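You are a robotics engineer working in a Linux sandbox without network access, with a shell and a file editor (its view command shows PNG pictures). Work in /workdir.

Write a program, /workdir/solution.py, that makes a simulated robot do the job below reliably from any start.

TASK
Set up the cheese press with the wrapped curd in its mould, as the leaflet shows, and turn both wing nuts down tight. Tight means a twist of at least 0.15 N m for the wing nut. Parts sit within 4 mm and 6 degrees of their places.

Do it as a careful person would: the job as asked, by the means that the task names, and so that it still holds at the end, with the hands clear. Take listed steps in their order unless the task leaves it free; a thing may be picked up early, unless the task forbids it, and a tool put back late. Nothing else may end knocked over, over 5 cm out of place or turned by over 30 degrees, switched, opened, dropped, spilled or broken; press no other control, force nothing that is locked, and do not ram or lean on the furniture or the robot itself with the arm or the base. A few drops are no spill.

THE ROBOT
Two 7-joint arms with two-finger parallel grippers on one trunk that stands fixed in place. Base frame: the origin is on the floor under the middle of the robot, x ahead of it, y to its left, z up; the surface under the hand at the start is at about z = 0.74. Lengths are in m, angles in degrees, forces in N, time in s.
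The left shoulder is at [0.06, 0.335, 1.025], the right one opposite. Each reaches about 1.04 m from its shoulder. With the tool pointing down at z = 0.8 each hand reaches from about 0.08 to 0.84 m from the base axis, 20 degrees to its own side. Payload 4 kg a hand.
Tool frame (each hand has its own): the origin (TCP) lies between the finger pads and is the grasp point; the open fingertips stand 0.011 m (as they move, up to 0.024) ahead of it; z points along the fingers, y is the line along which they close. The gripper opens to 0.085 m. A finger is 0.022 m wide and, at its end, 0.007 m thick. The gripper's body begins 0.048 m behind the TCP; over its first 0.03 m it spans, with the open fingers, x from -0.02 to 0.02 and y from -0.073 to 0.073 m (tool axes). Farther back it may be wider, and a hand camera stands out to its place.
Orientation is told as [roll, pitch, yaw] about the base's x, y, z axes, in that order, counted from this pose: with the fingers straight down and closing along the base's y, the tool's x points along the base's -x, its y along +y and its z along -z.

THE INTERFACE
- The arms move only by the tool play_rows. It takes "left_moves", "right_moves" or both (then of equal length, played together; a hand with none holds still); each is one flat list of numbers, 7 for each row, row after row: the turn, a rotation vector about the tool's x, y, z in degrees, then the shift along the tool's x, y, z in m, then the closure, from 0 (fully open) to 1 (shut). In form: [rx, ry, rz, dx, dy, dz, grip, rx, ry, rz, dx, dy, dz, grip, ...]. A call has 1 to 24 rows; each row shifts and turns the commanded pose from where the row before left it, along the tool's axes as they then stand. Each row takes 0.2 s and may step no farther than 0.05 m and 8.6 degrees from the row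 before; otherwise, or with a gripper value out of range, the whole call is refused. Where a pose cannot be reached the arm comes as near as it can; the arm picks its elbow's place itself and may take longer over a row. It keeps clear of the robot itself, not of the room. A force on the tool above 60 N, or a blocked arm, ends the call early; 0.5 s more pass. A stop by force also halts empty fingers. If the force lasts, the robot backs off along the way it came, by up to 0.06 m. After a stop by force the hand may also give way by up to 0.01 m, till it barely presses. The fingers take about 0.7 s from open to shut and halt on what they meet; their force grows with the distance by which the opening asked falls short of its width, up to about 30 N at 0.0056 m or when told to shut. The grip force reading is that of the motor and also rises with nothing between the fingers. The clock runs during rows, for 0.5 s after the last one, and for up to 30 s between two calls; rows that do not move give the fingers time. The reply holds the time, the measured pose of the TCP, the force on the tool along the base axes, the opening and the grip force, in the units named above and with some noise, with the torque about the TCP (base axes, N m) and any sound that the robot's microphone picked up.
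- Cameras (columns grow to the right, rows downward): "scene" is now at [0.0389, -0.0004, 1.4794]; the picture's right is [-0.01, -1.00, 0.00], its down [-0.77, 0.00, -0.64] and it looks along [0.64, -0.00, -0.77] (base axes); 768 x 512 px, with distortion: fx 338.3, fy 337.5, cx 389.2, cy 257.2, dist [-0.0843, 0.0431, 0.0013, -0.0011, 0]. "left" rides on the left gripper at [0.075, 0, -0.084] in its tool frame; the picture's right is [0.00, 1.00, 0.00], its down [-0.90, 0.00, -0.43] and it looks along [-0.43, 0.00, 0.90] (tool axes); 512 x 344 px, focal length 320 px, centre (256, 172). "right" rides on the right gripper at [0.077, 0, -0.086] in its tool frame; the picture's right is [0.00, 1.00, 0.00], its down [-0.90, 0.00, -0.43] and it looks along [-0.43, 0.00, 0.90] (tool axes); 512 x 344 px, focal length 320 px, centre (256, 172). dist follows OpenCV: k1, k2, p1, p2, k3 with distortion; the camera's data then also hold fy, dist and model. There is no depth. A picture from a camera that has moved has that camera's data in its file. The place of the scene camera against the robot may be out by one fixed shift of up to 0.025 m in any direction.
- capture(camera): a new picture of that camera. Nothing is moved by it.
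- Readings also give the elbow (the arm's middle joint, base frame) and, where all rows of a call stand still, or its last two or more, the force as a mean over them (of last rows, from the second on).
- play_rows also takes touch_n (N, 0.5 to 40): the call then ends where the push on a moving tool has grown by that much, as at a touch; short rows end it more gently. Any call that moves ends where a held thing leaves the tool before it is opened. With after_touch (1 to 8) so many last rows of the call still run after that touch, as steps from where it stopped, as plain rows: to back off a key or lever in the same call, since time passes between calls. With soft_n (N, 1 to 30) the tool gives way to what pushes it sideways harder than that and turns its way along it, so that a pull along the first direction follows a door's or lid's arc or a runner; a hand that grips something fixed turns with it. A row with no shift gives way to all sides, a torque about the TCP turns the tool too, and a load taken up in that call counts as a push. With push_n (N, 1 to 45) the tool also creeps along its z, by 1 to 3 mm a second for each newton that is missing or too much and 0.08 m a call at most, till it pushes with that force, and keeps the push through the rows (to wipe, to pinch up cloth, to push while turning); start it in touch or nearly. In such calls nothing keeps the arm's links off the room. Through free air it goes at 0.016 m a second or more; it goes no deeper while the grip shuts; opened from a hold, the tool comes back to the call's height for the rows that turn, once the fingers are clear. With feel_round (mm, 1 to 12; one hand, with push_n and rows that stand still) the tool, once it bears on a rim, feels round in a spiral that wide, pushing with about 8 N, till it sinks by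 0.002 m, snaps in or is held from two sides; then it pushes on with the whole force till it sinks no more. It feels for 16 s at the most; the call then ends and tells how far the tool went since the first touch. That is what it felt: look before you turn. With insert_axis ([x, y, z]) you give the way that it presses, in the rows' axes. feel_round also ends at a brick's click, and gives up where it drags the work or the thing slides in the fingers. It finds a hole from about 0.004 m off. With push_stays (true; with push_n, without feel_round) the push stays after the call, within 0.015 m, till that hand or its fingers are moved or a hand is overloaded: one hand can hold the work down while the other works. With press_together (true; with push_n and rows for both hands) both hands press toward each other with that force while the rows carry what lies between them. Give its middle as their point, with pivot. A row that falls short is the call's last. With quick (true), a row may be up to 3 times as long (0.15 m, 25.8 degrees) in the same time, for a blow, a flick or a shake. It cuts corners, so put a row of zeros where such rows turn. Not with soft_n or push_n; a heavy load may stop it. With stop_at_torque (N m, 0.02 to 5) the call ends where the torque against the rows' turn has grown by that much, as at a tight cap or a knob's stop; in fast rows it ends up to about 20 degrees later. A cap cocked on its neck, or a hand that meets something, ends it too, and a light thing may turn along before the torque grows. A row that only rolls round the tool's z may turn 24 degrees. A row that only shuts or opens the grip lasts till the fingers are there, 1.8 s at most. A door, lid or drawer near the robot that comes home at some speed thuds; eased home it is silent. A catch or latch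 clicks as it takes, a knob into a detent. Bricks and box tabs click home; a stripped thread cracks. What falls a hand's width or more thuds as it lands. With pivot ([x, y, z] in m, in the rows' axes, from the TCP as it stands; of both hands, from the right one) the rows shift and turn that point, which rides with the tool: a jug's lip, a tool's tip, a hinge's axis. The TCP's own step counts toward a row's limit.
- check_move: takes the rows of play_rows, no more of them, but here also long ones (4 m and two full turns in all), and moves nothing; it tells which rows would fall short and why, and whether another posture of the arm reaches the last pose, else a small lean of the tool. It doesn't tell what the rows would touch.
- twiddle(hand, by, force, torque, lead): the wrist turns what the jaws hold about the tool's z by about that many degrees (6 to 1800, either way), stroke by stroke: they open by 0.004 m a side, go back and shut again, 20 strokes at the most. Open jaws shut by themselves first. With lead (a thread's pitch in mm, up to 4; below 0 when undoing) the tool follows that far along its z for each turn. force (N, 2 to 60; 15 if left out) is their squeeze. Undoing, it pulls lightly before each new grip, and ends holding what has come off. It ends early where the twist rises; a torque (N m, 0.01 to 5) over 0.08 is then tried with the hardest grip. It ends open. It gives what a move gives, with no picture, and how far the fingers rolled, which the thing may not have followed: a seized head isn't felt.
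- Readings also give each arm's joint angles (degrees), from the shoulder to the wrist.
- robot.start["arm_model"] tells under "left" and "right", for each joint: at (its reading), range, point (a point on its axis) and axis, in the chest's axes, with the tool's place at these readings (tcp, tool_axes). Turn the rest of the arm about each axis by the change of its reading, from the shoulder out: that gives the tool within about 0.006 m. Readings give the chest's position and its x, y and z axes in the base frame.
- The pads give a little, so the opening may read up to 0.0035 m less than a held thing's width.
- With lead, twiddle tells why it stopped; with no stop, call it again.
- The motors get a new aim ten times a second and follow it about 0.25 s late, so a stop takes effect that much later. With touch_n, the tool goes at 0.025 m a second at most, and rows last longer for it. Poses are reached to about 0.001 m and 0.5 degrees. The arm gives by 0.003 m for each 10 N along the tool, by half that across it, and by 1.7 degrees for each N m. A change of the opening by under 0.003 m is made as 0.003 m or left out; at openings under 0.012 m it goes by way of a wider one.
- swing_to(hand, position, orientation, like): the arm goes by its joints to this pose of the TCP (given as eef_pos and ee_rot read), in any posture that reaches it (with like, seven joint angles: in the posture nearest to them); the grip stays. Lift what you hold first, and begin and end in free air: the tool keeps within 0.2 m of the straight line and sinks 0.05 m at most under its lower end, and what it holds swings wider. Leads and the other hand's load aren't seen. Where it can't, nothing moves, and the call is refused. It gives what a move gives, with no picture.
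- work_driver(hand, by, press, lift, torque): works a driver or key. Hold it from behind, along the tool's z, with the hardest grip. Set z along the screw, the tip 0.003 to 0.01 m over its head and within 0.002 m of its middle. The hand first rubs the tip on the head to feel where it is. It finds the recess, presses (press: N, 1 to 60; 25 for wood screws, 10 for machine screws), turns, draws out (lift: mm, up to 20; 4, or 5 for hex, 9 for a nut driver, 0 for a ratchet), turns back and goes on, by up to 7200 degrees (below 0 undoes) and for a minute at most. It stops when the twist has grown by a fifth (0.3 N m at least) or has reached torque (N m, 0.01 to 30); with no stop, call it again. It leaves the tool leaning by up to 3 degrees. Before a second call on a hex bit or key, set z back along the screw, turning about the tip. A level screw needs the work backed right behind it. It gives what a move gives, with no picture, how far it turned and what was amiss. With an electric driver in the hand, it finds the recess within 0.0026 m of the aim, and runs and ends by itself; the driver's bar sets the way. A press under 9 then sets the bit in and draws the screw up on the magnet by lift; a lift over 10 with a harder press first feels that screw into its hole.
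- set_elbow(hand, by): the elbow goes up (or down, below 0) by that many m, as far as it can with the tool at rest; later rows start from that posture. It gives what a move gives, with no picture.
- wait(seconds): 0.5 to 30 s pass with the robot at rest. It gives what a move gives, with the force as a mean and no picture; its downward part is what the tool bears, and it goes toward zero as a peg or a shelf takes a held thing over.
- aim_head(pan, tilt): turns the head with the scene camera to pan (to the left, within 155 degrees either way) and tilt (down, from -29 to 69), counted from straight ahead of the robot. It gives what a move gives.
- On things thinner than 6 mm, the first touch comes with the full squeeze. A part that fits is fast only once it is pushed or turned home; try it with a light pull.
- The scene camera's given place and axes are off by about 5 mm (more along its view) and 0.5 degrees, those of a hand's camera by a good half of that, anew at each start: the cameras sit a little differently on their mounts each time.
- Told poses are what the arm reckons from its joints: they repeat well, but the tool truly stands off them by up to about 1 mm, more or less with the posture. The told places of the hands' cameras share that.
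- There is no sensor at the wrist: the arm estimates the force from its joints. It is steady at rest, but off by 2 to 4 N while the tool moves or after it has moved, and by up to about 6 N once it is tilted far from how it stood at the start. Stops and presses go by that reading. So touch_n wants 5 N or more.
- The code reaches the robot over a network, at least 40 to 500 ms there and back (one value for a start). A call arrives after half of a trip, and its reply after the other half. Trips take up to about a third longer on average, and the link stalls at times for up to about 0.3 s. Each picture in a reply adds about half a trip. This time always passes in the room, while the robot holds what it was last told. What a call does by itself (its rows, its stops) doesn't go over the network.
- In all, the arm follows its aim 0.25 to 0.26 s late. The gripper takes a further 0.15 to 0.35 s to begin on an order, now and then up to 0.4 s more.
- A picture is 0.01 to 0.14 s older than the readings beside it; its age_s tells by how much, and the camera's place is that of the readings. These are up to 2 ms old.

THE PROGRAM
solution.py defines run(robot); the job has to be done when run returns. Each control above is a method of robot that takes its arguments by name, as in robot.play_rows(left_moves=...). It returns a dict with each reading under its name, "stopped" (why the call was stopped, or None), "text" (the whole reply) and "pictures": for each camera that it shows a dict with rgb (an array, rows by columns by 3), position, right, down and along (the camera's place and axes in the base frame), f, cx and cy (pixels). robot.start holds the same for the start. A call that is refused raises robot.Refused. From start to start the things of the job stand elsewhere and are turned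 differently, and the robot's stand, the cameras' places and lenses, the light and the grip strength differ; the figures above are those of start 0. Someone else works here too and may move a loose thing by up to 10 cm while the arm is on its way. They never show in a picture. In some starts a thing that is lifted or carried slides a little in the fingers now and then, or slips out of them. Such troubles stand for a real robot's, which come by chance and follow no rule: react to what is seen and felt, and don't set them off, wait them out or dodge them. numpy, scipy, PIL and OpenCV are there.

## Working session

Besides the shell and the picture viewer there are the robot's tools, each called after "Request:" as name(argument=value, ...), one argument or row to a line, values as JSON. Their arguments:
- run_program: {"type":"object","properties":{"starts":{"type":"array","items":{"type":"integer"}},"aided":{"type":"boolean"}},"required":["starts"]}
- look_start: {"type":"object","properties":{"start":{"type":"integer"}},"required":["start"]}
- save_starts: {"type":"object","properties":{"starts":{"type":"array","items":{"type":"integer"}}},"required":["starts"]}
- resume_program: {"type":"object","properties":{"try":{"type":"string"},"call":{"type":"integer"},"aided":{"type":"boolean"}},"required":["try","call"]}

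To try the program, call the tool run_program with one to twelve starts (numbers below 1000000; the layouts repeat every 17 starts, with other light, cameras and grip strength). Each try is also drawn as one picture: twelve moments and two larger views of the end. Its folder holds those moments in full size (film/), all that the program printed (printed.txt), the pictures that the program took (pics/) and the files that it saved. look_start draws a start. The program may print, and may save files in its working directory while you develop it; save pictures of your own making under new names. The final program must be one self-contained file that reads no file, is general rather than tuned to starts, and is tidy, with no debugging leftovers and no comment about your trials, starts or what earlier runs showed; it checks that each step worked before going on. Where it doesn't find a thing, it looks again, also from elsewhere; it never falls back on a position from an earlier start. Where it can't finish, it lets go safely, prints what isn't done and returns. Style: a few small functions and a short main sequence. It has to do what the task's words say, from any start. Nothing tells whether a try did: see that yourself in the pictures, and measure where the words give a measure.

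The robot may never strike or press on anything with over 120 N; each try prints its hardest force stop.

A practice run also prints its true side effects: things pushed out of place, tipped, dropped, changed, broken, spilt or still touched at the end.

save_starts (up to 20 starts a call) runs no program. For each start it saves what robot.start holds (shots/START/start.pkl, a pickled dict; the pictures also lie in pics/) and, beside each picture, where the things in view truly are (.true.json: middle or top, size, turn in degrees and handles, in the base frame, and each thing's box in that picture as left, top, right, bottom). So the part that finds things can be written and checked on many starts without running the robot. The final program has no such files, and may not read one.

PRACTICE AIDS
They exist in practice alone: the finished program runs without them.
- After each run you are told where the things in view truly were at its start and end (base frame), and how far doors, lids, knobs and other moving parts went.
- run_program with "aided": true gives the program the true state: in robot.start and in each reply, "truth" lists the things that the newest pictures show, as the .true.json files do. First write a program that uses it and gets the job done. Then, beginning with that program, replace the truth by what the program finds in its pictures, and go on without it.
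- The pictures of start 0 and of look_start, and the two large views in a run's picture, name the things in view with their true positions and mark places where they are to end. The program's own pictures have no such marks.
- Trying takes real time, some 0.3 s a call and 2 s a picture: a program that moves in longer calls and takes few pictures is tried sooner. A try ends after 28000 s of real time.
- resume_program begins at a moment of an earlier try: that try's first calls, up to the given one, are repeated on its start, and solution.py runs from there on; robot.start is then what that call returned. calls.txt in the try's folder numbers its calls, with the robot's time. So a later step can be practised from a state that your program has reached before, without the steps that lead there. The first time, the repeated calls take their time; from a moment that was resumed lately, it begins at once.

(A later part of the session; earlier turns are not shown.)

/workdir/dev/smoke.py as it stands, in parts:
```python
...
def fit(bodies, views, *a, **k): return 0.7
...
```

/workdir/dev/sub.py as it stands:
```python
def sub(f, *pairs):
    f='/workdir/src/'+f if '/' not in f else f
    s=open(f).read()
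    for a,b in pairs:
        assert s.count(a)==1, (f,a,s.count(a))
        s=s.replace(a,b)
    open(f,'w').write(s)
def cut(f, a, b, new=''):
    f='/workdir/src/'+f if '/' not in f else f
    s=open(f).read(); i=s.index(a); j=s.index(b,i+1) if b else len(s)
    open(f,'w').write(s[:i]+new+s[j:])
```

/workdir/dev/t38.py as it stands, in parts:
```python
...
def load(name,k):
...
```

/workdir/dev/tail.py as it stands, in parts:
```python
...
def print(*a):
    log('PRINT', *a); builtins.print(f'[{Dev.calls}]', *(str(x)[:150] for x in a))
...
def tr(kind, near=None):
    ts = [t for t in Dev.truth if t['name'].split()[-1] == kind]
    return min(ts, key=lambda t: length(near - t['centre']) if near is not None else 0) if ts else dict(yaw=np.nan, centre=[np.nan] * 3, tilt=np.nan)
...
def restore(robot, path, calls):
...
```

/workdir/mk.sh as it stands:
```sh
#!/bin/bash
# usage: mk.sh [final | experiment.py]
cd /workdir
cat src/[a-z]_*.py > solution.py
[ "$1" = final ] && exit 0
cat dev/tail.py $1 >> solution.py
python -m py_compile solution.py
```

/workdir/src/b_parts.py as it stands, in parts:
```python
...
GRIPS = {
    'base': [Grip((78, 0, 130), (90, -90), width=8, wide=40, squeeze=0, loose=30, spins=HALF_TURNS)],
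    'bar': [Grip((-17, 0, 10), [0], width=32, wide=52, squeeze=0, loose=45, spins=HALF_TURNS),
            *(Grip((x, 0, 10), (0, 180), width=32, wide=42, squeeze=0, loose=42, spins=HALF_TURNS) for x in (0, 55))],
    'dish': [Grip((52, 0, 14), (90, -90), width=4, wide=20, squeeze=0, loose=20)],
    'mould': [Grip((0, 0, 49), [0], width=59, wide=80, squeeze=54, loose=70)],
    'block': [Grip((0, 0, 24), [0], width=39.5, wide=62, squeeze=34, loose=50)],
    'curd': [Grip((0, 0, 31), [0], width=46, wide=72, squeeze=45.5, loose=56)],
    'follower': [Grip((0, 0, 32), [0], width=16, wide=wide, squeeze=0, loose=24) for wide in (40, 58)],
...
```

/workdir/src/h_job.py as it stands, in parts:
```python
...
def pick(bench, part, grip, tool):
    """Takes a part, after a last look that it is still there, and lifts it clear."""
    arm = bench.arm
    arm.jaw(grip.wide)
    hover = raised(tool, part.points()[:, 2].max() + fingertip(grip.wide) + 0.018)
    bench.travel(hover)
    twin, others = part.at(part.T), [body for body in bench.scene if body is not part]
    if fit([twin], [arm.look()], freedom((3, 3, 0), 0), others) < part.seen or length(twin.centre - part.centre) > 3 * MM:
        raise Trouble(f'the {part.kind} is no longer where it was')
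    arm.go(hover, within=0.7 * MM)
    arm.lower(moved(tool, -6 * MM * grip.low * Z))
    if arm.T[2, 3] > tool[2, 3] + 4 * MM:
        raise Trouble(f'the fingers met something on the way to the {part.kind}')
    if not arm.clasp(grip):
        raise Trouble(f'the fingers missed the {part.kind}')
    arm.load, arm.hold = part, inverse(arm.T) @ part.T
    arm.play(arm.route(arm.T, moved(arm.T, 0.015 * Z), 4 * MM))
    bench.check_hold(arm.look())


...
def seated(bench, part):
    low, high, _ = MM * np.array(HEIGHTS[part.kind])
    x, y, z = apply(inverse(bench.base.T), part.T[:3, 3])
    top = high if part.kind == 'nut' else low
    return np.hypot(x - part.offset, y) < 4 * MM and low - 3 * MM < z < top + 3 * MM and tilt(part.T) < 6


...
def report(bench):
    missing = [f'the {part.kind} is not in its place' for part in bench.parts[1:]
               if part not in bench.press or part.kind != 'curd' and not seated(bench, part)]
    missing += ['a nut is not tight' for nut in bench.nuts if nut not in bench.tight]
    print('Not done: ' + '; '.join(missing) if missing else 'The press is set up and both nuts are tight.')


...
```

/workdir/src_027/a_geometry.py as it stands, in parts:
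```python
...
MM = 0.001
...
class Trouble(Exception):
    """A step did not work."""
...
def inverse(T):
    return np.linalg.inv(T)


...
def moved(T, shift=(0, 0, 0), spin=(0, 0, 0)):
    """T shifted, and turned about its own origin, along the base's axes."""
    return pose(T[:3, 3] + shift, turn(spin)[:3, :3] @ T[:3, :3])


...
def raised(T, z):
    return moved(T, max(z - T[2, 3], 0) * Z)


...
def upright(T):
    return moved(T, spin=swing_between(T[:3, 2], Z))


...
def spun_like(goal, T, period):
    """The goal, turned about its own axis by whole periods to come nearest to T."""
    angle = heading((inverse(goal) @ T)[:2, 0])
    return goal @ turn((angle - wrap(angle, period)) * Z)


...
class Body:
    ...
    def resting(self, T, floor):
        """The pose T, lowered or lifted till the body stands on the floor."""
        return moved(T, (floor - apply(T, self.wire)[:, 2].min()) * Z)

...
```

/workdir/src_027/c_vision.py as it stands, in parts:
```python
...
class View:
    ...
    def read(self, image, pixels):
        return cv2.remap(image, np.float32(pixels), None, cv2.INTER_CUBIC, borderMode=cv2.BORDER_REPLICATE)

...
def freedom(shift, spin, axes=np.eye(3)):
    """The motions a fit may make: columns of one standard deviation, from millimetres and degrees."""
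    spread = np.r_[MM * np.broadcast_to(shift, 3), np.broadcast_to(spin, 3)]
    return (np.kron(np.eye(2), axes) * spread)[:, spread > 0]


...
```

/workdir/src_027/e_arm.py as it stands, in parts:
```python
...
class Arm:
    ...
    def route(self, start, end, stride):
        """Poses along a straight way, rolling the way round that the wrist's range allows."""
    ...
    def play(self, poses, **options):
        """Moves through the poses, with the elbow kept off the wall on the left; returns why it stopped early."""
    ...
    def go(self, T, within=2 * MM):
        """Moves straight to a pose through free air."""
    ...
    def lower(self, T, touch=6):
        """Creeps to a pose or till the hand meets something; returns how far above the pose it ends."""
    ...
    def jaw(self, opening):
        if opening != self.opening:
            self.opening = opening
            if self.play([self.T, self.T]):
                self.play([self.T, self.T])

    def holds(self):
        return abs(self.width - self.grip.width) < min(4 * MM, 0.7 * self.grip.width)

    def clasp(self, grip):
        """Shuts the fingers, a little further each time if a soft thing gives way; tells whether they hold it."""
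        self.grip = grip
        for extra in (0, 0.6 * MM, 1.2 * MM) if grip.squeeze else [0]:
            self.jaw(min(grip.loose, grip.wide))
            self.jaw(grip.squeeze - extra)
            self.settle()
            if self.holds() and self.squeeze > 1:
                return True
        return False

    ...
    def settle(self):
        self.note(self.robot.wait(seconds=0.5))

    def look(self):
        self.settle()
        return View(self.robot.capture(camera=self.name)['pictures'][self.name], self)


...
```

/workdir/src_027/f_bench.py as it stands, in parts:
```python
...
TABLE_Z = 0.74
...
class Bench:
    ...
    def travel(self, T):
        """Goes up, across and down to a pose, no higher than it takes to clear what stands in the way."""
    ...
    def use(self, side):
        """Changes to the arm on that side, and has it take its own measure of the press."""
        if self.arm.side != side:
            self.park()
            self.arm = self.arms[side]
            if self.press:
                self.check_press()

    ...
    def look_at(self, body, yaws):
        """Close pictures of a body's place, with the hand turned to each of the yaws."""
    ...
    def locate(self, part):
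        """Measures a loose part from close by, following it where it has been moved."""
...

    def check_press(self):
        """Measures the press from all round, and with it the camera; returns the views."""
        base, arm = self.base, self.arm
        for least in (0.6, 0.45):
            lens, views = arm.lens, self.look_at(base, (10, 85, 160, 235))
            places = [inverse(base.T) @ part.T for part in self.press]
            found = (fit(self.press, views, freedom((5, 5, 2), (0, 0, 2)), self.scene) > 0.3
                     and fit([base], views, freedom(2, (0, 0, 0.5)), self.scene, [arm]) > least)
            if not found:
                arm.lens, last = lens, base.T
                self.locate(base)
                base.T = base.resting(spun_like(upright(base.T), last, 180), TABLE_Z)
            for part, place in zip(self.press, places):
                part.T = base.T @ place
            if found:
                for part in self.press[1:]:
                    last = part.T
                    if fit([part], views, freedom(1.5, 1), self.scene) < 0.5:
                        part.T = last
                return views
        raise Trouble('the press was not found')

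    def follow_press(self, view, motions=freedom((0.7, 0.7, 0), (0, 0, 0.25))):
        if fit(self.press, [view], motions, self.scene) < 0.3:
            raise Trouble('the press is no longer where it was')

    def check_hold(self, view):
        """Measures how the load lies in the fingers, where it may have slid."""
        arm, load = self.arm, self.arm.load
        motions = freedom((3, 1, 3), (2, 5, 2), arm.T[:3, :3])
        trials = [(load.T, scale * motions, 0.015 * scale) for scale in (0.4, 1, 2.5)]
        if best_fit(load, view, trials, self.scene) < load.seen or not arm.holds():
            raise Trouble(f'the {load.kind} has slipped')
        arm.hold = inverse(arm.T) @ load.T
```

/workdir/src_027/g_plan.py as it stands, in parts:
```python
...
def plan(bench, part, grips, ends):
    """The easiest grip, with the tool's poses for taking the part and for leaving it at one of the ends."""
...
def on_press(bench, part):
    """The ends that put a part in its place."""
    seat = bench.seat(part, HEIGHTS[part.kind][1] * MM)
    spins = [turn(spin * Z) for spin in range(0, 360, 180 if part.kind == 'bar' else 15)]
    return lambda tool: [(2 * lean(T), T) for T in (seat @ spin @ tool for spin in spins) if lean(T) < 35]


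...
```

```bash
cd /workdir; for r in 026_start73 026_start76 026_start78 026_start79 027_start97 027_start92 027_start86 027_start95 027_start98 024_start34; do echo $r; awk '/=====/{n=($0 ~ "put_on curd")} n && /jaw 0.0|hold|left the tool|plan curd|lower/' runs/$r/log.txt | head -9 | cut -c1-190; done; diff src_ctx7/e_arm.py src/e_arm.py
```

```text
026_start73
[347 460s p54] plan curd 2s right grip 0 | [ 0.5962 -0.2725  0.7955] lean 0 q [-16.  54. -40.  84.  39.  56. -35.] | [0.35   0.0282 0.8631] lean 0 q [  26.   39.  -40.   98.   30.   54. -111
[348 464s p54] jaw 0.0720 width 0.0721 gf 0.0
[356 473s p55] lower ends -0.1 above; z 0.7954 F [ 0.9 -0.7 -1.7] q [ -7.  49. -24.  85.  24.  51. -24.]
[357 475s p55] jaw 0.0560 width 0.0561 gf 0.0
[358 476s p55] jaw 0.0455 width 0.0449 gf 6.1
[360 478s p55] jaw 0.0560 width 0.0564 gf 0.1
[361 481s p55]     play_rows stopped in row 1 (right hand): the held thing left the tool
[362 482s p55] jaw 0.0449 width 0.0456 gf 0.8
[366 486s p56]   hold 0.68 curd [ 0.5964 -0.272   0.7626] tilt 0.7 yaw 0.0 ERR [-0.5 -1.2 -0.2] foot -0.6 true tilt 0 yaw -104.0 [-0.8 -0.  47.4] [-179.3    0.    -1. ] w 0.0456 gf 1.1
026_start76
[308 358s p50] plan curd 2s right grip 0 | [ 0.4919 -0.2433  0.7952] lean 0 q [-15.  45. -40. 106.  40.  45. -17.] | [0.3243 0.0722 0.8632] lean 0 q [ 32.  41. -40.  94.  31.  56.   2.]
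[309 366s p50] jaw 0.0720 width 0.0720 gf 0.1
[317 376s p51] lower ends 0.2 above; z 0.7954 F [-0.5  0.2  1.1] q [  4.  38. -11. 106.  12.  37.   8.]
[318 377s p51] jaw 0.0560 width 0.0560 gf 0.1
[319 380s p51] jaw 0.0455 width 0.0456 gf 10.8
[321 381s p51]     play_rows stopped in row 1 (right hand): the held thing left the tool
[323 382s p52]   hold 0.76 curd [ 0.4917 -0.2439  0.7516] tilt 0.3 yaw 0.0 ERR [-0.2 -0.8 -0.2] foot -0.5 true tilt 0 yaw -180.0 [-0.4  0.1 46.5] [173.7  46.7   0.3] w 0.046 gf 1.0
[331 391s p53]   hold 0.68 curd [0.325  0.0719 0.8494] tilt 0.1 yaw 54.8 ERR [-0.1 -1.1 -0.3] foot -0.6 true tilt 0 yaw -125.0 [-0.6  0.  46.6] [173.7  46.7   0.1] w 0.046 gf 0.2
[336 395s p54]   hold 0.71 curd [0.3238 0.0721 0.8424] tilt 0.6 yaw 54.8 ERR [-0.  -1.1 -0.3] foot 0.2 true tilt 1 yaw -125.0 [-0.6 -0.  46.6] [173.7  46.7   0.2] w 0.046 gf 0.9
026_start78
[312 399s p50] plan curd 2s right grip 0 | [ 0.5862 -0.2009  0.7961] lean 0 q [ -8.  54. -40.  84.  39.  57. -42.] | [0.3417 0.109  0.8638] lean 0 q [ 35.  46. -40.  85.  32.  61. -62.]
[313 403s p50] jaw 0.0720 width 0.0720 gf 0.1
[321 412s p51] lower ends 0.2 above; z 0.7963 F [ 0.2 -0.5  0.7] q [  7.  48. -12.  84.  11.  49. -22.]
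[322 413s p51] jaw 0.0560 width 0.0560 gf 0.0
[323 414s p51] jaw 0.0455 width 0.0456 gf 7.2
[325 416s p51]     play_rows stopped in row 1 (right hand): the held thing left the tool
[327 418s p52]   hold 0.76 curd [ 0.5872 -0.2003  0.7514] tilt 0.4 yaw 0.0 ERR [0.3 0.6 0.6] foot 0.2 true tilt 0 yaw -134.0 [ 0.4 -0.1 47.3] [-179.8    0.2   -0.6] w 0.0464 gf 1.1
[334 427s p53]   hold 0.69 curd [0.3421 0.1088 0.8501] tilt 0.3 yaw 20.2 ERR [-0.8 -0.1  0.3] foot 1.0 true tilt 0 yaw -114.0 [ 0.4  0.1 47. ] [-179.9    0.2   -0.6] w 0.0464 gf 0.7
[339 431s p54]   hold 0.69 curd [0.3421 0.1089 0.8431] tilt 0.1 yaw 20.2 ERR [ 0.1 -0.1  0.3] foot 1.0 true tilt 1 yaw -114.0 [ 0.6  0.2 47. ] [-179.9    0.2   -0.6] w 0.0464 gf 0.7
026_start79
[334 442s p54] plan curd 2s right grip 0 | [ 0.5329 -0.3078  0.7958] lean 0 q [-22.  48. -40.  99.  39.  48.  54.] | [0.3846 0.0406 0.8636] lean 0 q [ 25.  42. -40.  91.  31.  58.  69.]
[335 446s p54] jaw 0.0720 width 0.0720 gf 0.1
[343 456s p55] lower ends 0.8 above; z 0.7966 F [ 1.6 -0.4 -0.3] q [-19.  46. -34.  99.  34.  46.  58.]
[344 458s p55] jaw 0.0560 width 0.0560 gf 0.1
[345 459s p55] jaw 0.0455 width 0.0409 gf 16.0
[347 461s p55] jaw 0.0560 width 0.0560 gf 0.1
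[348 463s p55] jaw 0.0449 width 0.0456 gf 1.7
[350 465s p55] jaw 0.0560 width 0.0563 gf 0.0
[351 466s p55] jaw 0.0443 width 0.0448 gf 1.1
027_start97
[386 584s p60] plan curd 4s right grip 0 | [ 0.6356 -0.3539  0.7914] lean 5 q [ -24.   58.  -40.   75.   34.   59. -108.] | [0.3454 0.0344 0.8632] lean 15 q [ 29.  33. -40. 112.  50.  40. -7
[387 591s p60] jaw 0.0720 width 0.0719 gf 0.1
[395 603s p61] lower ends -0.7 above; z 0.7907 F [ 0.7 -0.3 -0.1] q [ -2.  51.   5.  77. -11.  54. -78.]
[396 604s p61] jaw 0.0560 width 0.0561 gf 0.0
[397 606s p61] jaw 0.0455 width 0.0450 gf 6.4
[399 608s p61]     play_rows stopped in row 4 (right hand): the held thing left the tool
[401 610s p62]   hold 0.60 curd [ 0.6356 -0.3407  0.7509] tilt 26.1 yaw -0.3 ERR [ 0.3 -0.6  3.1] foot 4.8 true tilt 20 yaw -80.0 [-8.   0.1 53.4] [-115.6  114.9  -21.5] w 0.0459 gf 0.1
[409 623s p63]   hold 0.65 curd [0.3523 0.0388 0.8324] tilt 8.7 yaw 115.7 ERR [-280.7  388.3   86.4] foot 91.3 true tilt 19 yaw -80.0 [-8.2 -1.4 63.3] [-114.3  112.7  -20.9] w 0.0459 gf 0.1
[414 629s p64]   hold 0.61 curd [0.3522 0.038  0.8367] tilt 1.0 yaw 115.5 ERR [-284.2  387.1   90.9] foot 98.3 true tilt 19 yaw -80.0 [-7.2 -1.6 71.4] [-114.8  113.4  -21. ] w 0.0459 gf 0.0
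027_start92
[365 585s p61] plan curd 2s right grip 0 | [ 0.6532 -0.2936  0.7968] lean 0 q [-15.  59. -40.  70.  38.  63. 107.] | [0.3034 0.0343 0.8639] lean 0 q [ 30.  37. -40. 102.  29.  52.   6.]
[366 590s p61] jaw 0.0720 width 0.0718 gf 0.1
[374 601s p62] lower ends 0.1 above; z 0.7969 F [0.5 1.2 0.4] q [-14.  58. -36.  71.  35.  62. 109.]
[375 602s p62] jaw 0.0560 width 0.0559 gf 0.1
[376 604s p62] jaw 0.0455 width 0.0467 gf 1.6
[378 607s p62]     play_rows stopped in row 1 (right hand): the held thing left the tool
[380 608s p63]   hold 0.67 curd [ 0.654  -0.2945  0.7504] tilt 1.2 yaw 0.0 ERR [ 0.6 -0.6  0.6] foot -0.0 true tilt 0 yaw -27.0 [-1.7  0.  47.7] [ 68.7 165.4  -0.7] w 0.046 gf 1.1
[387 620s p64]   hold 0.63 curd [0.3036 0.0334 0.8489] tilt 1.0 yaw -45.9 ERR [ 0.2 -0.6  0.2] foot -0.5 true tilt 0 yaw -73.0 [-1.5  0.1 47.7] [ 68.8 165.5  -0.9] w 0.046 gf 0.7
[392 626s p65]   hold 0.66 curd [0.3026 0.0335 0.8441] tilt 0.3 yaw -46.3 ERR [-0.5 -0.5  0.3] foot 1.0 true tilt 1 yaw -73.0 [-1.5  0.  47.6] [ 68.8 165.5  -1. ] w 0.046 gf 1.3
027_start86
[319 410s p50] plan curd 2s right grip 0 | [ 0.7176 -0.1809  0.7973] lean 0 q [  1.  69. -40.  45.  38.  76. 122.] | [0.3409 0.0354 0.8632] lean 0 q [ 27.  39. -40.  98.  30.  54. -22.]
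[320 441s p50] jaw 0.0720 width 0.0724 gf 0.1
[327 449s p51] lower ends -0.2 above; z 0.7971 F [-1.5 -0.2  2. ] q [ -2.  72. -52.  44.  50.  80. 118.]
[328 450s p51] jaw 0.0560 width 0.0564 gf 0.1
[329 451s p51] jaw 0.0455 width 0.0456 gf 1.1
[333 455s p52]   hold 0.68 curd [ 0.7189 -0.1813  0.7637] tilt 0.7 yaw 0.0 ERR [-0.  -0.1 -0.1] foot -0.6 true tilt 0 yaw -88.0 [-1.5 -0.1 48.7] [ -46.6 -173.8   -1. ] w 0.0456 gf 1.0
[335 458s p52]     play_rows stopped in row 4 (right hand): the held thing left the tool
[335 458s p52] PRINT Mishap: stopped in row 4 (right hand): the held thing left the tool; the commanded pose is now the measured one
[338 464s p52] lower ends -1.8 above; z 0.7882 F [-0.4 -0.4  1.7] q [ -1.  59. -52.  86.  50.  61.  87.]
027_start95
[321 364s p50] plan curd 2s right grip 0 | [ 0.5854 -0.2014  0.7949] lean 0 q [ -8.  54. -40.  84.  39.  56.  33.] | [0.3275 0.0875 0.8632] lean 0 q [ 34.  43. -40.  91.  31.  58.  10.]
[322 395s p50] jaw 0.0720 width 0.0719 gf 0.1
[330 405s p51] lower ends -0.4 above; z 0.7945 F [ 0.5 -0.3 -0.3] q [ -4.  52. -32.  84.  31.  54.  38.]
[331 406s p51] jaw 0.0560 width 0.0561 gf 0.1
[332 408s p51] jaw 0.0455 width 0.0460 gf 2.1
[336 411s p52]   hold 0.66 curd [ 0.5851 -0.2022  0.763 ] tilt 0.2 yaw 0.1 ERR [-1.  -0.2 -0.8] foot -1.1 true tilt 0 yaw -134.0 [-0.5 -0.3 46.9] [-142.7 -109.4    0.6] w 0.0455 gf 1.3
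[340 416s p52]     play_rows stopped in row 9 (right hand): the held thing left the tool
[340 416s p52] PRINT Mishap: stopped in row 9 (right hand): the held thing left the tool; the commanded pose is now the measured one
[344 424s p52] lower ends 8.6 above; z 0.7967 F [ 0.3 -0.1  0.9] q [ 13.  42.  -6.  97.   6.  42. -52.]
027_start98
[451 514s p75] plan curd 3s right grip 0 | [ 0.6317 -0.2122  0.7921] lean 10 q [-13.  58. -40.  76.  29.  55.  63.] | [0.3937 0.1185 0.8628] lean 15 q [ 33.  59. -40.  58.  23.  84. -47.]
[452 519s p75] jaw 0.0720 width 0.0720 gf 0.0
[460 528s p76] lower ends -1.1 above; z 0.7910 F [-0.1 -1.2 -0.2] q [ -8.  55. -28.  76.  16.  52.  71.]
[461 529s p76] jaw 0.0560 width 0.0561 gf 0.0
[462 531s p76]     play_rows stopped in row 1 (right hand): the held thing left the tool
[463 533s p76] jaw 0.0455 width 0.0465 gf 0.1
[465 535s p76] jaw 0.0560 width 0.0564 gf 0.0
[466 537s p76]     play_rows stopped in row 1 (right hand): the held thing left the tool
[467 538s p76] jaw 0.0449 width 0.0453 gf 1.5
024_start34
[428 603s p79] plan curd 2s right grip 0 | [ 0.4947 -0.3115  0.7958] lean 0 q [-24.  44. -40. 107.  40.  44.   6.] | [0.324  0.0264 0.8629] lean 0 q [  27.   37.  -40.  101.   29.   52. -102
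[429 607s p79] jaw 0.0720 width 0.0721 gf 0.0
[437 618s p80] lower ends 0.5 above; z 0.7963 F [-1.3  0.5 -0.7] q [-19.  42. -32. 107.  32.  41.  13.]
[438 619s p80] jaw 0.0560 width 0.0559 gf 0.0
[439 620s p80] jaw 0.0455 width 0.0456 gf 2.7
[443 624s p81]   hold 0.56 curd [ 0.4919 -0.3146  0.7602] tilt 1.4 yaw -0.0 ERR [-2.7 -2.2 -2.8] foot -3.4 true tilt 0 yaw -175.0 [-5.   0.2 50.7] [165.8  68.7   2.2] w 0.0452 gf 1.4
[445 628s p81]     play_rows stopped in row 1 (right hand): the held thing left the tool
[445 628s p81] PRINT Mishap: stopped in row 1 (right hand): the held thing left the tool; the commanded pose is now the measured one
[448 634s p81] lower ends 3.1 above; z 0.7954 F [-2.3  0.1  5.3] q [ 10.  53. -18.  73.  18.  56. -31.]
17c17
<         self.lens, self.wood, self.opening, self.wall = np.eye(4), np.zeros(2), OPEN, 0.54
---
>         self.lens, self.wood, self.opening, self.wall = np.eye(4), np.zeros(2), OPEN, 0.52
56c56
<         """A cost for coming near the joints' limits."""
---
>         """A cost for coming near the joints' limits, or near the wall with the elbow."""
59c59,61
<         return np.inf if miss > MM or spare.min() < 0 else np.maximum(20 - spare, 0).sum()
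---
>         if miss > MM or spare.min() < 0:
>             return np.inf
>         return np.maximum(20 - spare, 0).sum() + 300 * max(self.chain(joints)[0][3, 1] - self.wall + 0.1, 0)
82c84
<             if self.elbow[1] > self.wall - 0.12:
---
>             if self.elbow[1] > self.wall - 0.13:
84c86
<             count = int(np.clip((self.wall - 0.06 - self.elbow[1]) / 0.013, 3, 24))
---
>             count = int(np.clip((self.wall - 0.08 - self.elbow[1]) / 0.035, 2, 24))
138c140
<         return hand_down((0.52, min(0.4 * self.side, self.wall - 0.14), 1.03), 180)
---
>         return hand_down((0.52, min(0.4 * self.side, self.wall - 0.15), 1.03), 180)
```

```bash
cd /workdir; grep "=====" runs/027_start100/log.txt | head -6; sed -n 1,3p runs/026_start79/calls.txt | cut -c1-300; grep -E "^ *34[3-9]" runs/026_start79/calls.txt | cut -c1-300; ls dev/exp*; cat > dev/exp3.py <<'EOF'


def experiment(robot):
    b = restore(robot, '/workdir/runs/027_start100/dev.pkl', CALL)
    part, arm = b.parts[3], b.arm
    b.use(-1); arm = b.arm
    b.locate(part)
    grip, tool, _ = plan(b, part, GRIPS['curd'][:1], on_press(b, part))
    arm.jaw(grip.wide); hover = raised(tool, tool[2, 3] + 0.04); b.travel(hover); arm.look(); builtins.print(tr('curd'))
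    arm.lower(tool)
    for ask in (46.5, 45.5, 45.5, 45.5, 44.5, 44.5, 44, 43.5, 42.5):
        arm.jaw(0.056); arm.jaw(ask * MM); s = [(arm.width, arm.squeeze)]
        for _ in range(4): arm.settle(); s.append((arm.width, arm.squeeze))
        builtins.print(ask, ' '.join(f'{1000 * w:.1f}/{g}' for w, g in s))
    arm.look(); arm.jaw(0.072); arm.go(hover); arm.look(); builtins.print(tr('curd'))
    b.look_at(part, [30, 120])
EOF
```

```text
[0 0s p0] ===== look_round real 0 cpu 0
[78 81s p12] ===== place_base real 302 cpu 45
[161 228s p28] ===== put_on dish real 426 cpu 52
[266 344s p43] ===== put_on mould real 530 cpu 59
[352 455s p58] ===== put_on curd real 635 cpu 69
[417 543s p69] ===== put_on follower real 721 cpu 75
1 0.1 s check_move
2 5.4 s play_rows
3 5.6 s check_move
343 456.4 s play_rows
344 457.7 s play_rows
345 458.9 s play_rows
346 460.1 s wait
347 461.4 s play_rows
348 462.6 s play_rows
349 463.8 s wait
dev/exp1.py
dev/exp2.py
```

```bash
cd /workdir; sed -i 's/CALL/352/' dev/exp3.py; ./mk.sh dev/exp3.py
```

```text
(no output)
```

Request:
resume_program(
  try="027_start100",
  call=352,
  aided=true,
)

```text
start 100: the program ran to its end; ended at 571 s after 91 calls; force stops 0; side effects: none; picture: runs/028_start100/film.png
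truly, at the start (base frame, m): cheese press base middle [0.723, -0.053, 0.831], turned -81.0 degrees; drip dish middle [0.727, 0.21, 0.758], turned -24.0 degrees; cheese mould middle [0.777, -0.242, 0.782], turned 92.0 degrees; wrapped curd middle [0.617, -0.336, 0.769], turned -145.0 degrees; wooden follower middle [0.523, 0.214, 0.766], turned -142.0 degrees; push block middle [0.607, 0.19, 0.766], turned -47.0 degrees; pressing bar middle [0.577, -0.033, 0.768], turned -91.0 degrees; wing nut middle [0.554, -0.191, 0.758], turned 81.0 degrees; wing nut middle [0.516, -0.304, 0.749], turned 10.0 degrees; teal t-shirt middle [0.658, -0.589, 0.775], its own corners (two of the hem, then the upper outer ends) [[0.683, -0.649, 0.741], [0.636, -0.599, 0.741], [0.669, -0.483, 0.741], [0.698, -0.565, 0.741]], the middle of its top edge [0.68, -0.573, 0.817], 17% lying open; cheese press parts board middle [0.662, -0.034, 0.749], turned -91.0 degrees
truly, at the end (base frame, m): cheese press base middle [0.385, 0.034, 0.822], turned 74.0 degrees; drip dish middle [0.385, 0.035, 0.775], turned -39.0 degrees; cheese mould middle [0.384, 0.035, 0.803], turned 166.0 degrees; wrapped curd middle [0.619, -0.335, 0.769], turned -145.0 degrees; wooden follower middle [0.522, 0.214, 0.766], turned -142.0 degrees; push block middle [0.607, 0.19, 0.766], turned -47.0 degrees; pressing bar middle [0.577, -0.033, 0.768], turned -91.0 degrees; wing nut middle [0.554, -0.189, 0.758], turned 82.0 degrees; wing nut middle [0.516, -0.304, 0.749], turned 10.0 degrees; teal t-shirt middle [0.658, -0.589, 0.775], its own corners (two of the hem, then the upper outer ends) [[0.683, -0.649, 0.741], [0.636, -0.599, 0.741], [0.669, -0.483, 0.741], [0.698, -0.565, 0.741]], the middle of its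 top edge [0.68, -0.573, 0.817], 17% lying open; cheese press parts board middle [0.662, -0.034, 0.749], turned -91.0 degrees
{'name': 'wrapped curd', 'centre': [0.617, -0.336, 0.769], 'size': [0.049, 0.049, 0.04], 'yaw': -145.0, 'tilt': 0, 'foot_top_z': [0.749, 0.789]}
46.5 46.8/1.4 46.8/0.9 46.8/0.7 46.8/1.1 46.8/1.1
45.5 45.9/0.5 46.5/1.7 46.5/1.5 46.5/1.9 46.5/1.2
45.5 45.6/2.3 45.9/3.1 45.6/2.4 45.6/2.4 45.6/2.7
45.5 45.9/1.9 45.9/1.9 45.9/1.8 45.9/1.5 45.9/1.5
44.5 45.6/2.1 45.6/1.8 45.3/2.0 45.3/1.2 45.6/1.7
44.5 45.3/2.1 45.3/2.0 45.3/2.3 45.3/1.0 45.3/2.0
44 44.7/2.5 44.7/2.0 45.3/2.6 45.3/2.4 45.3/2.6
43.5 44.7/2.3 44.7/2.6 44.7/2.5 44.7/2.7 44.7/2.8
42.5 44.1/3.6 44.1/2.9 44.1/3.1 44.1/3.5 44.1/3.4
{'name': 'wrapped curd', 'centre': [0.619, -0.335, 0.769], 'size': [0.049, 0.049, 0.04], 'yaw': -145.0, 'tilt': 0, 'foot_top_z': [0.749, 0.789]}
```

```bash
cd /workdir; export OMP_NUM_THREADS=1 OPENBLAS_NUM_THREADS=1
cat > /tmp/e4.py <<'EOF'
exec(open('/workdir/dev/sub.py').read())
sub('b_parts.py', ("width=46, wide=72, squeeze=45.5, loose=56", "width=45, wide=72, squeeze=43.3, loose=56"))
sub('e_arm.py', ('''        for extra in (0, 0.6 * MM, 1.2 * MM) if grip.squeeze else [0]:
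            self.jaw(min(grip.loose, grip.wide))
''', '''        for extra in (0, 0.8 * MM, 1.6 * MM) if grip.squeeze else [0]:
            self.jaw(grip.width + 5 * MM if grip.squeeze else min(grip.loose, grip.wide))
'''), ("self.holds() and self.squeeze > 1:", "self.holds() and self.squeeze > 1.7:"))
sub('f_bench.py', ("< load.seen or not arm.holds():", "< load.seen or not arm.holds() or arm.squeeze < 0.5:"))
cut('f_bench.py', '    def check_press', '    def follow_press', '''    def check_press(self):
        """Measures the press from all round, and with it the camera; returns the views."""
        base, arm = self.base, self.arm
        for least in (0.6, 0.45):
            lens, views = arm.lens, self.look_at(base, (10, 85, 160, 235))
            places = [inverse(base.T) @ part.T for part in self.press]
            found = (fit(self.press, views, freedom((5, 5, 2), (0, 0, 2)), self.scene) > 0.3
                     and fit([base], views, freedom(2, (0, 0, 0.5)), self.scene, [arm]) > least)
            if not found:
                arm.lens, last = lens, base.T
                self.locate(base)
                base.T = base.resting(spun_like(upright(base.T), last, 180), TABLE_Z)
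            for part, place in zip(self.press[1:], places[1:]):
                part.T = base.T @ place
                if found and fit([part], views, freedom(1.5, 1), self.scene) < 0.6:
                    part.T = base.T @ place
            if found:
                return views
        raise Trouble('the press was not found')

''')
sub('h_job.py', ('''    arm.play(arm.route(arm.T, moved(arm.T, 0.015 * Z), 4 * MM))
''', '''    if arm.play(arm.route(arm.T, moved(arm.T, 0.015 * Z), 4 * MM)):
        raise Trouble(f'the {part.kind} did not come up')
'''), ("part.kind != 'curd' and not seated(bench, part)]", "part.kind not in ('curd', 'follower') and not seated(bench, part)]"))
EOF
python /tmp/e4.py && ./mk.sh; timeout 280 python dev/smoke.py 12; grep -E "UNFOLD|PRINT|SHOVE" /tmp/smoke/log.txt; for r in runs/02[67]_*; do awk -v r=$r '/=====/{k=$4 $5} /left the tool/ && /play_rows/{printf "%s:%s ", r, k}' $r/log.txt; done; echo; grep -h -B1 "left the tool" runs/02[3467]_*/log.txt | grep -A1 -E "jaw|lower ends" | cut -c1-120
```

```text
[1182] The press is set up and both nuts are tight.
done 834 51s
[1182 833s p193] PRINT The press is set up and both nuts are tight.
runs/026_start70:=====put_on runs/026_start73:=====put_on runs/026_start76:=====put_on runs/026_start76:=====put_on runs/026_start78:=====put_on runs/026_start78:=====put_on runs/026_start81:=====put_on runs/026_start82:=====put_on runs/026_start83:=====put_on runs/026_start84:=====put_on runs/027_start77:=====put_on runs/027_start83:=====put_on runs/027_start83:=====put_on runs/027_start85:=====put_on runs/027_start86:=====put_on runs/027_start86:=====put_on runs/027_start86:=====put_on runs/027_start86:=====put_on runs/027_start89:=====put_on runs/027_start92:=====put_on runs/027_start95:=====put_on runs/027_start95:=====put_on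 runs/027_start95:=====put_on runs/027_start97:=====put_on runs/027_start98:=====put_on runs/027_start98:=====put_on runs/027_start98:=====put_on runs/027_start98:=====put_on 
[298 372s p55] jaw 0.0455 width 0.0444 gf 15.2
[299 373s p55]     play_rows stopped in row 3 (right hand): the held thing left the tool
--
[434 544s p80] jaw 0.0000 width 0.0156 gf 23.8
[435 546s p80]     play_rows stopped in row 4 (left hand): the held thing left the tool
--
[287 440s p51] jaw 0.0560 width 0.0560 gf 0.1
[288 443s p51]     play_rows stopped in row 1 (right hand): the held thing left the tool
--
[508 629s p92] jaw 0.0000 width 0.0320 gf 30.9
[510 632s p92]     play_rows stopped in row 4 (right hand): the held thing left the tool
--
[360 478s p55] jaw 0.0560 width 0.0564 gf 0.1
[361 481s p55]     play_rows stopped in row 1 (right hand): the held thing left the tool
--
[319 380s p51] jaw 0.0455 width 0.0456 gf 10.8
[321 381s p51]     play_rows stopped in row 1 (right hand): the held thing left the tool
--
[323 414s p51] jaw 0.0455 width 0.0456 gf 7.2
[325 416s p51]     play_rows stopped in row 1 (right hand): the held thing left the tool
--
[700 948s p107] jaw 0.0300 width 0.0392 gf 25.8
[702 951s p107]     play_rows stopped in row 4 (right hand): the held thing left the tool
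--
[348 447s p55] jaw 0.0560 width 0.0561 gf 0.0
[349 449s p55]     play_rows stopped in row 1 (right hand): the held thing left the tool
--
[376 604s p62] jaw 0.0455 width 0.0467 gf 1.6
[378 607s p62]     play_rows stopped in row 1 (right hand): the held thing left the tool
--
[397 606s p61] jaw 0.0455 width 0.0450 gf 6.4
[399 608s p61]     play_rows stopped in row 4 (right hand): the held thing left the tool
--
[461 529s p76] jaw 0.0560 width 0.0561 gf 0.0
[462 531s p76]     play_rows stopped in row 1 (right hand): the held thing left the tool
--
[465 535s p76] jaw 0.0560 width 0.0564 gf 0.0
[466 537s p76]     play_rows stopped in row 1 (right hand): the held thing left the tool
```

```bash
cd /workdir && ls && cat mk.sh && wc -l src/*.py && ls runs | tail -20
```

```text
__pycache__
data
dev
mk.sh
pics
runs
shots
solution.py
src
src_026
src_027
src_ctx3
src_ctx6
src_ctx7
src_ctx8
start0
#!/bin/bash
# usage: mk.sh [final | experiment.py]
cd /workdir
cat src/[a-z]_*.py > solution.py
[ "$1" = final ] && exit 0
cat dev/tail.py $1 >> solution.py
python -m py_compile solution.py
  277 src/a_geometry.py
   85 src/b_parts.py
  150 src/c_vision.py
  133 src/d_search.py
  165 src/e_arm.py
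  209 src/f_bench.py
  106 src/g_plan.py
  272 src/h_job.py
 1397 total
026_start78
026_start79
026_start80
026_start81
026_start82
026_start83
026_start84
027_start100
027_start77
027_start83
027_start85
027_start86
027_start89
027_start91
027_start92
027_start95
027_start97
027_start98
027_start99
028_start100
```

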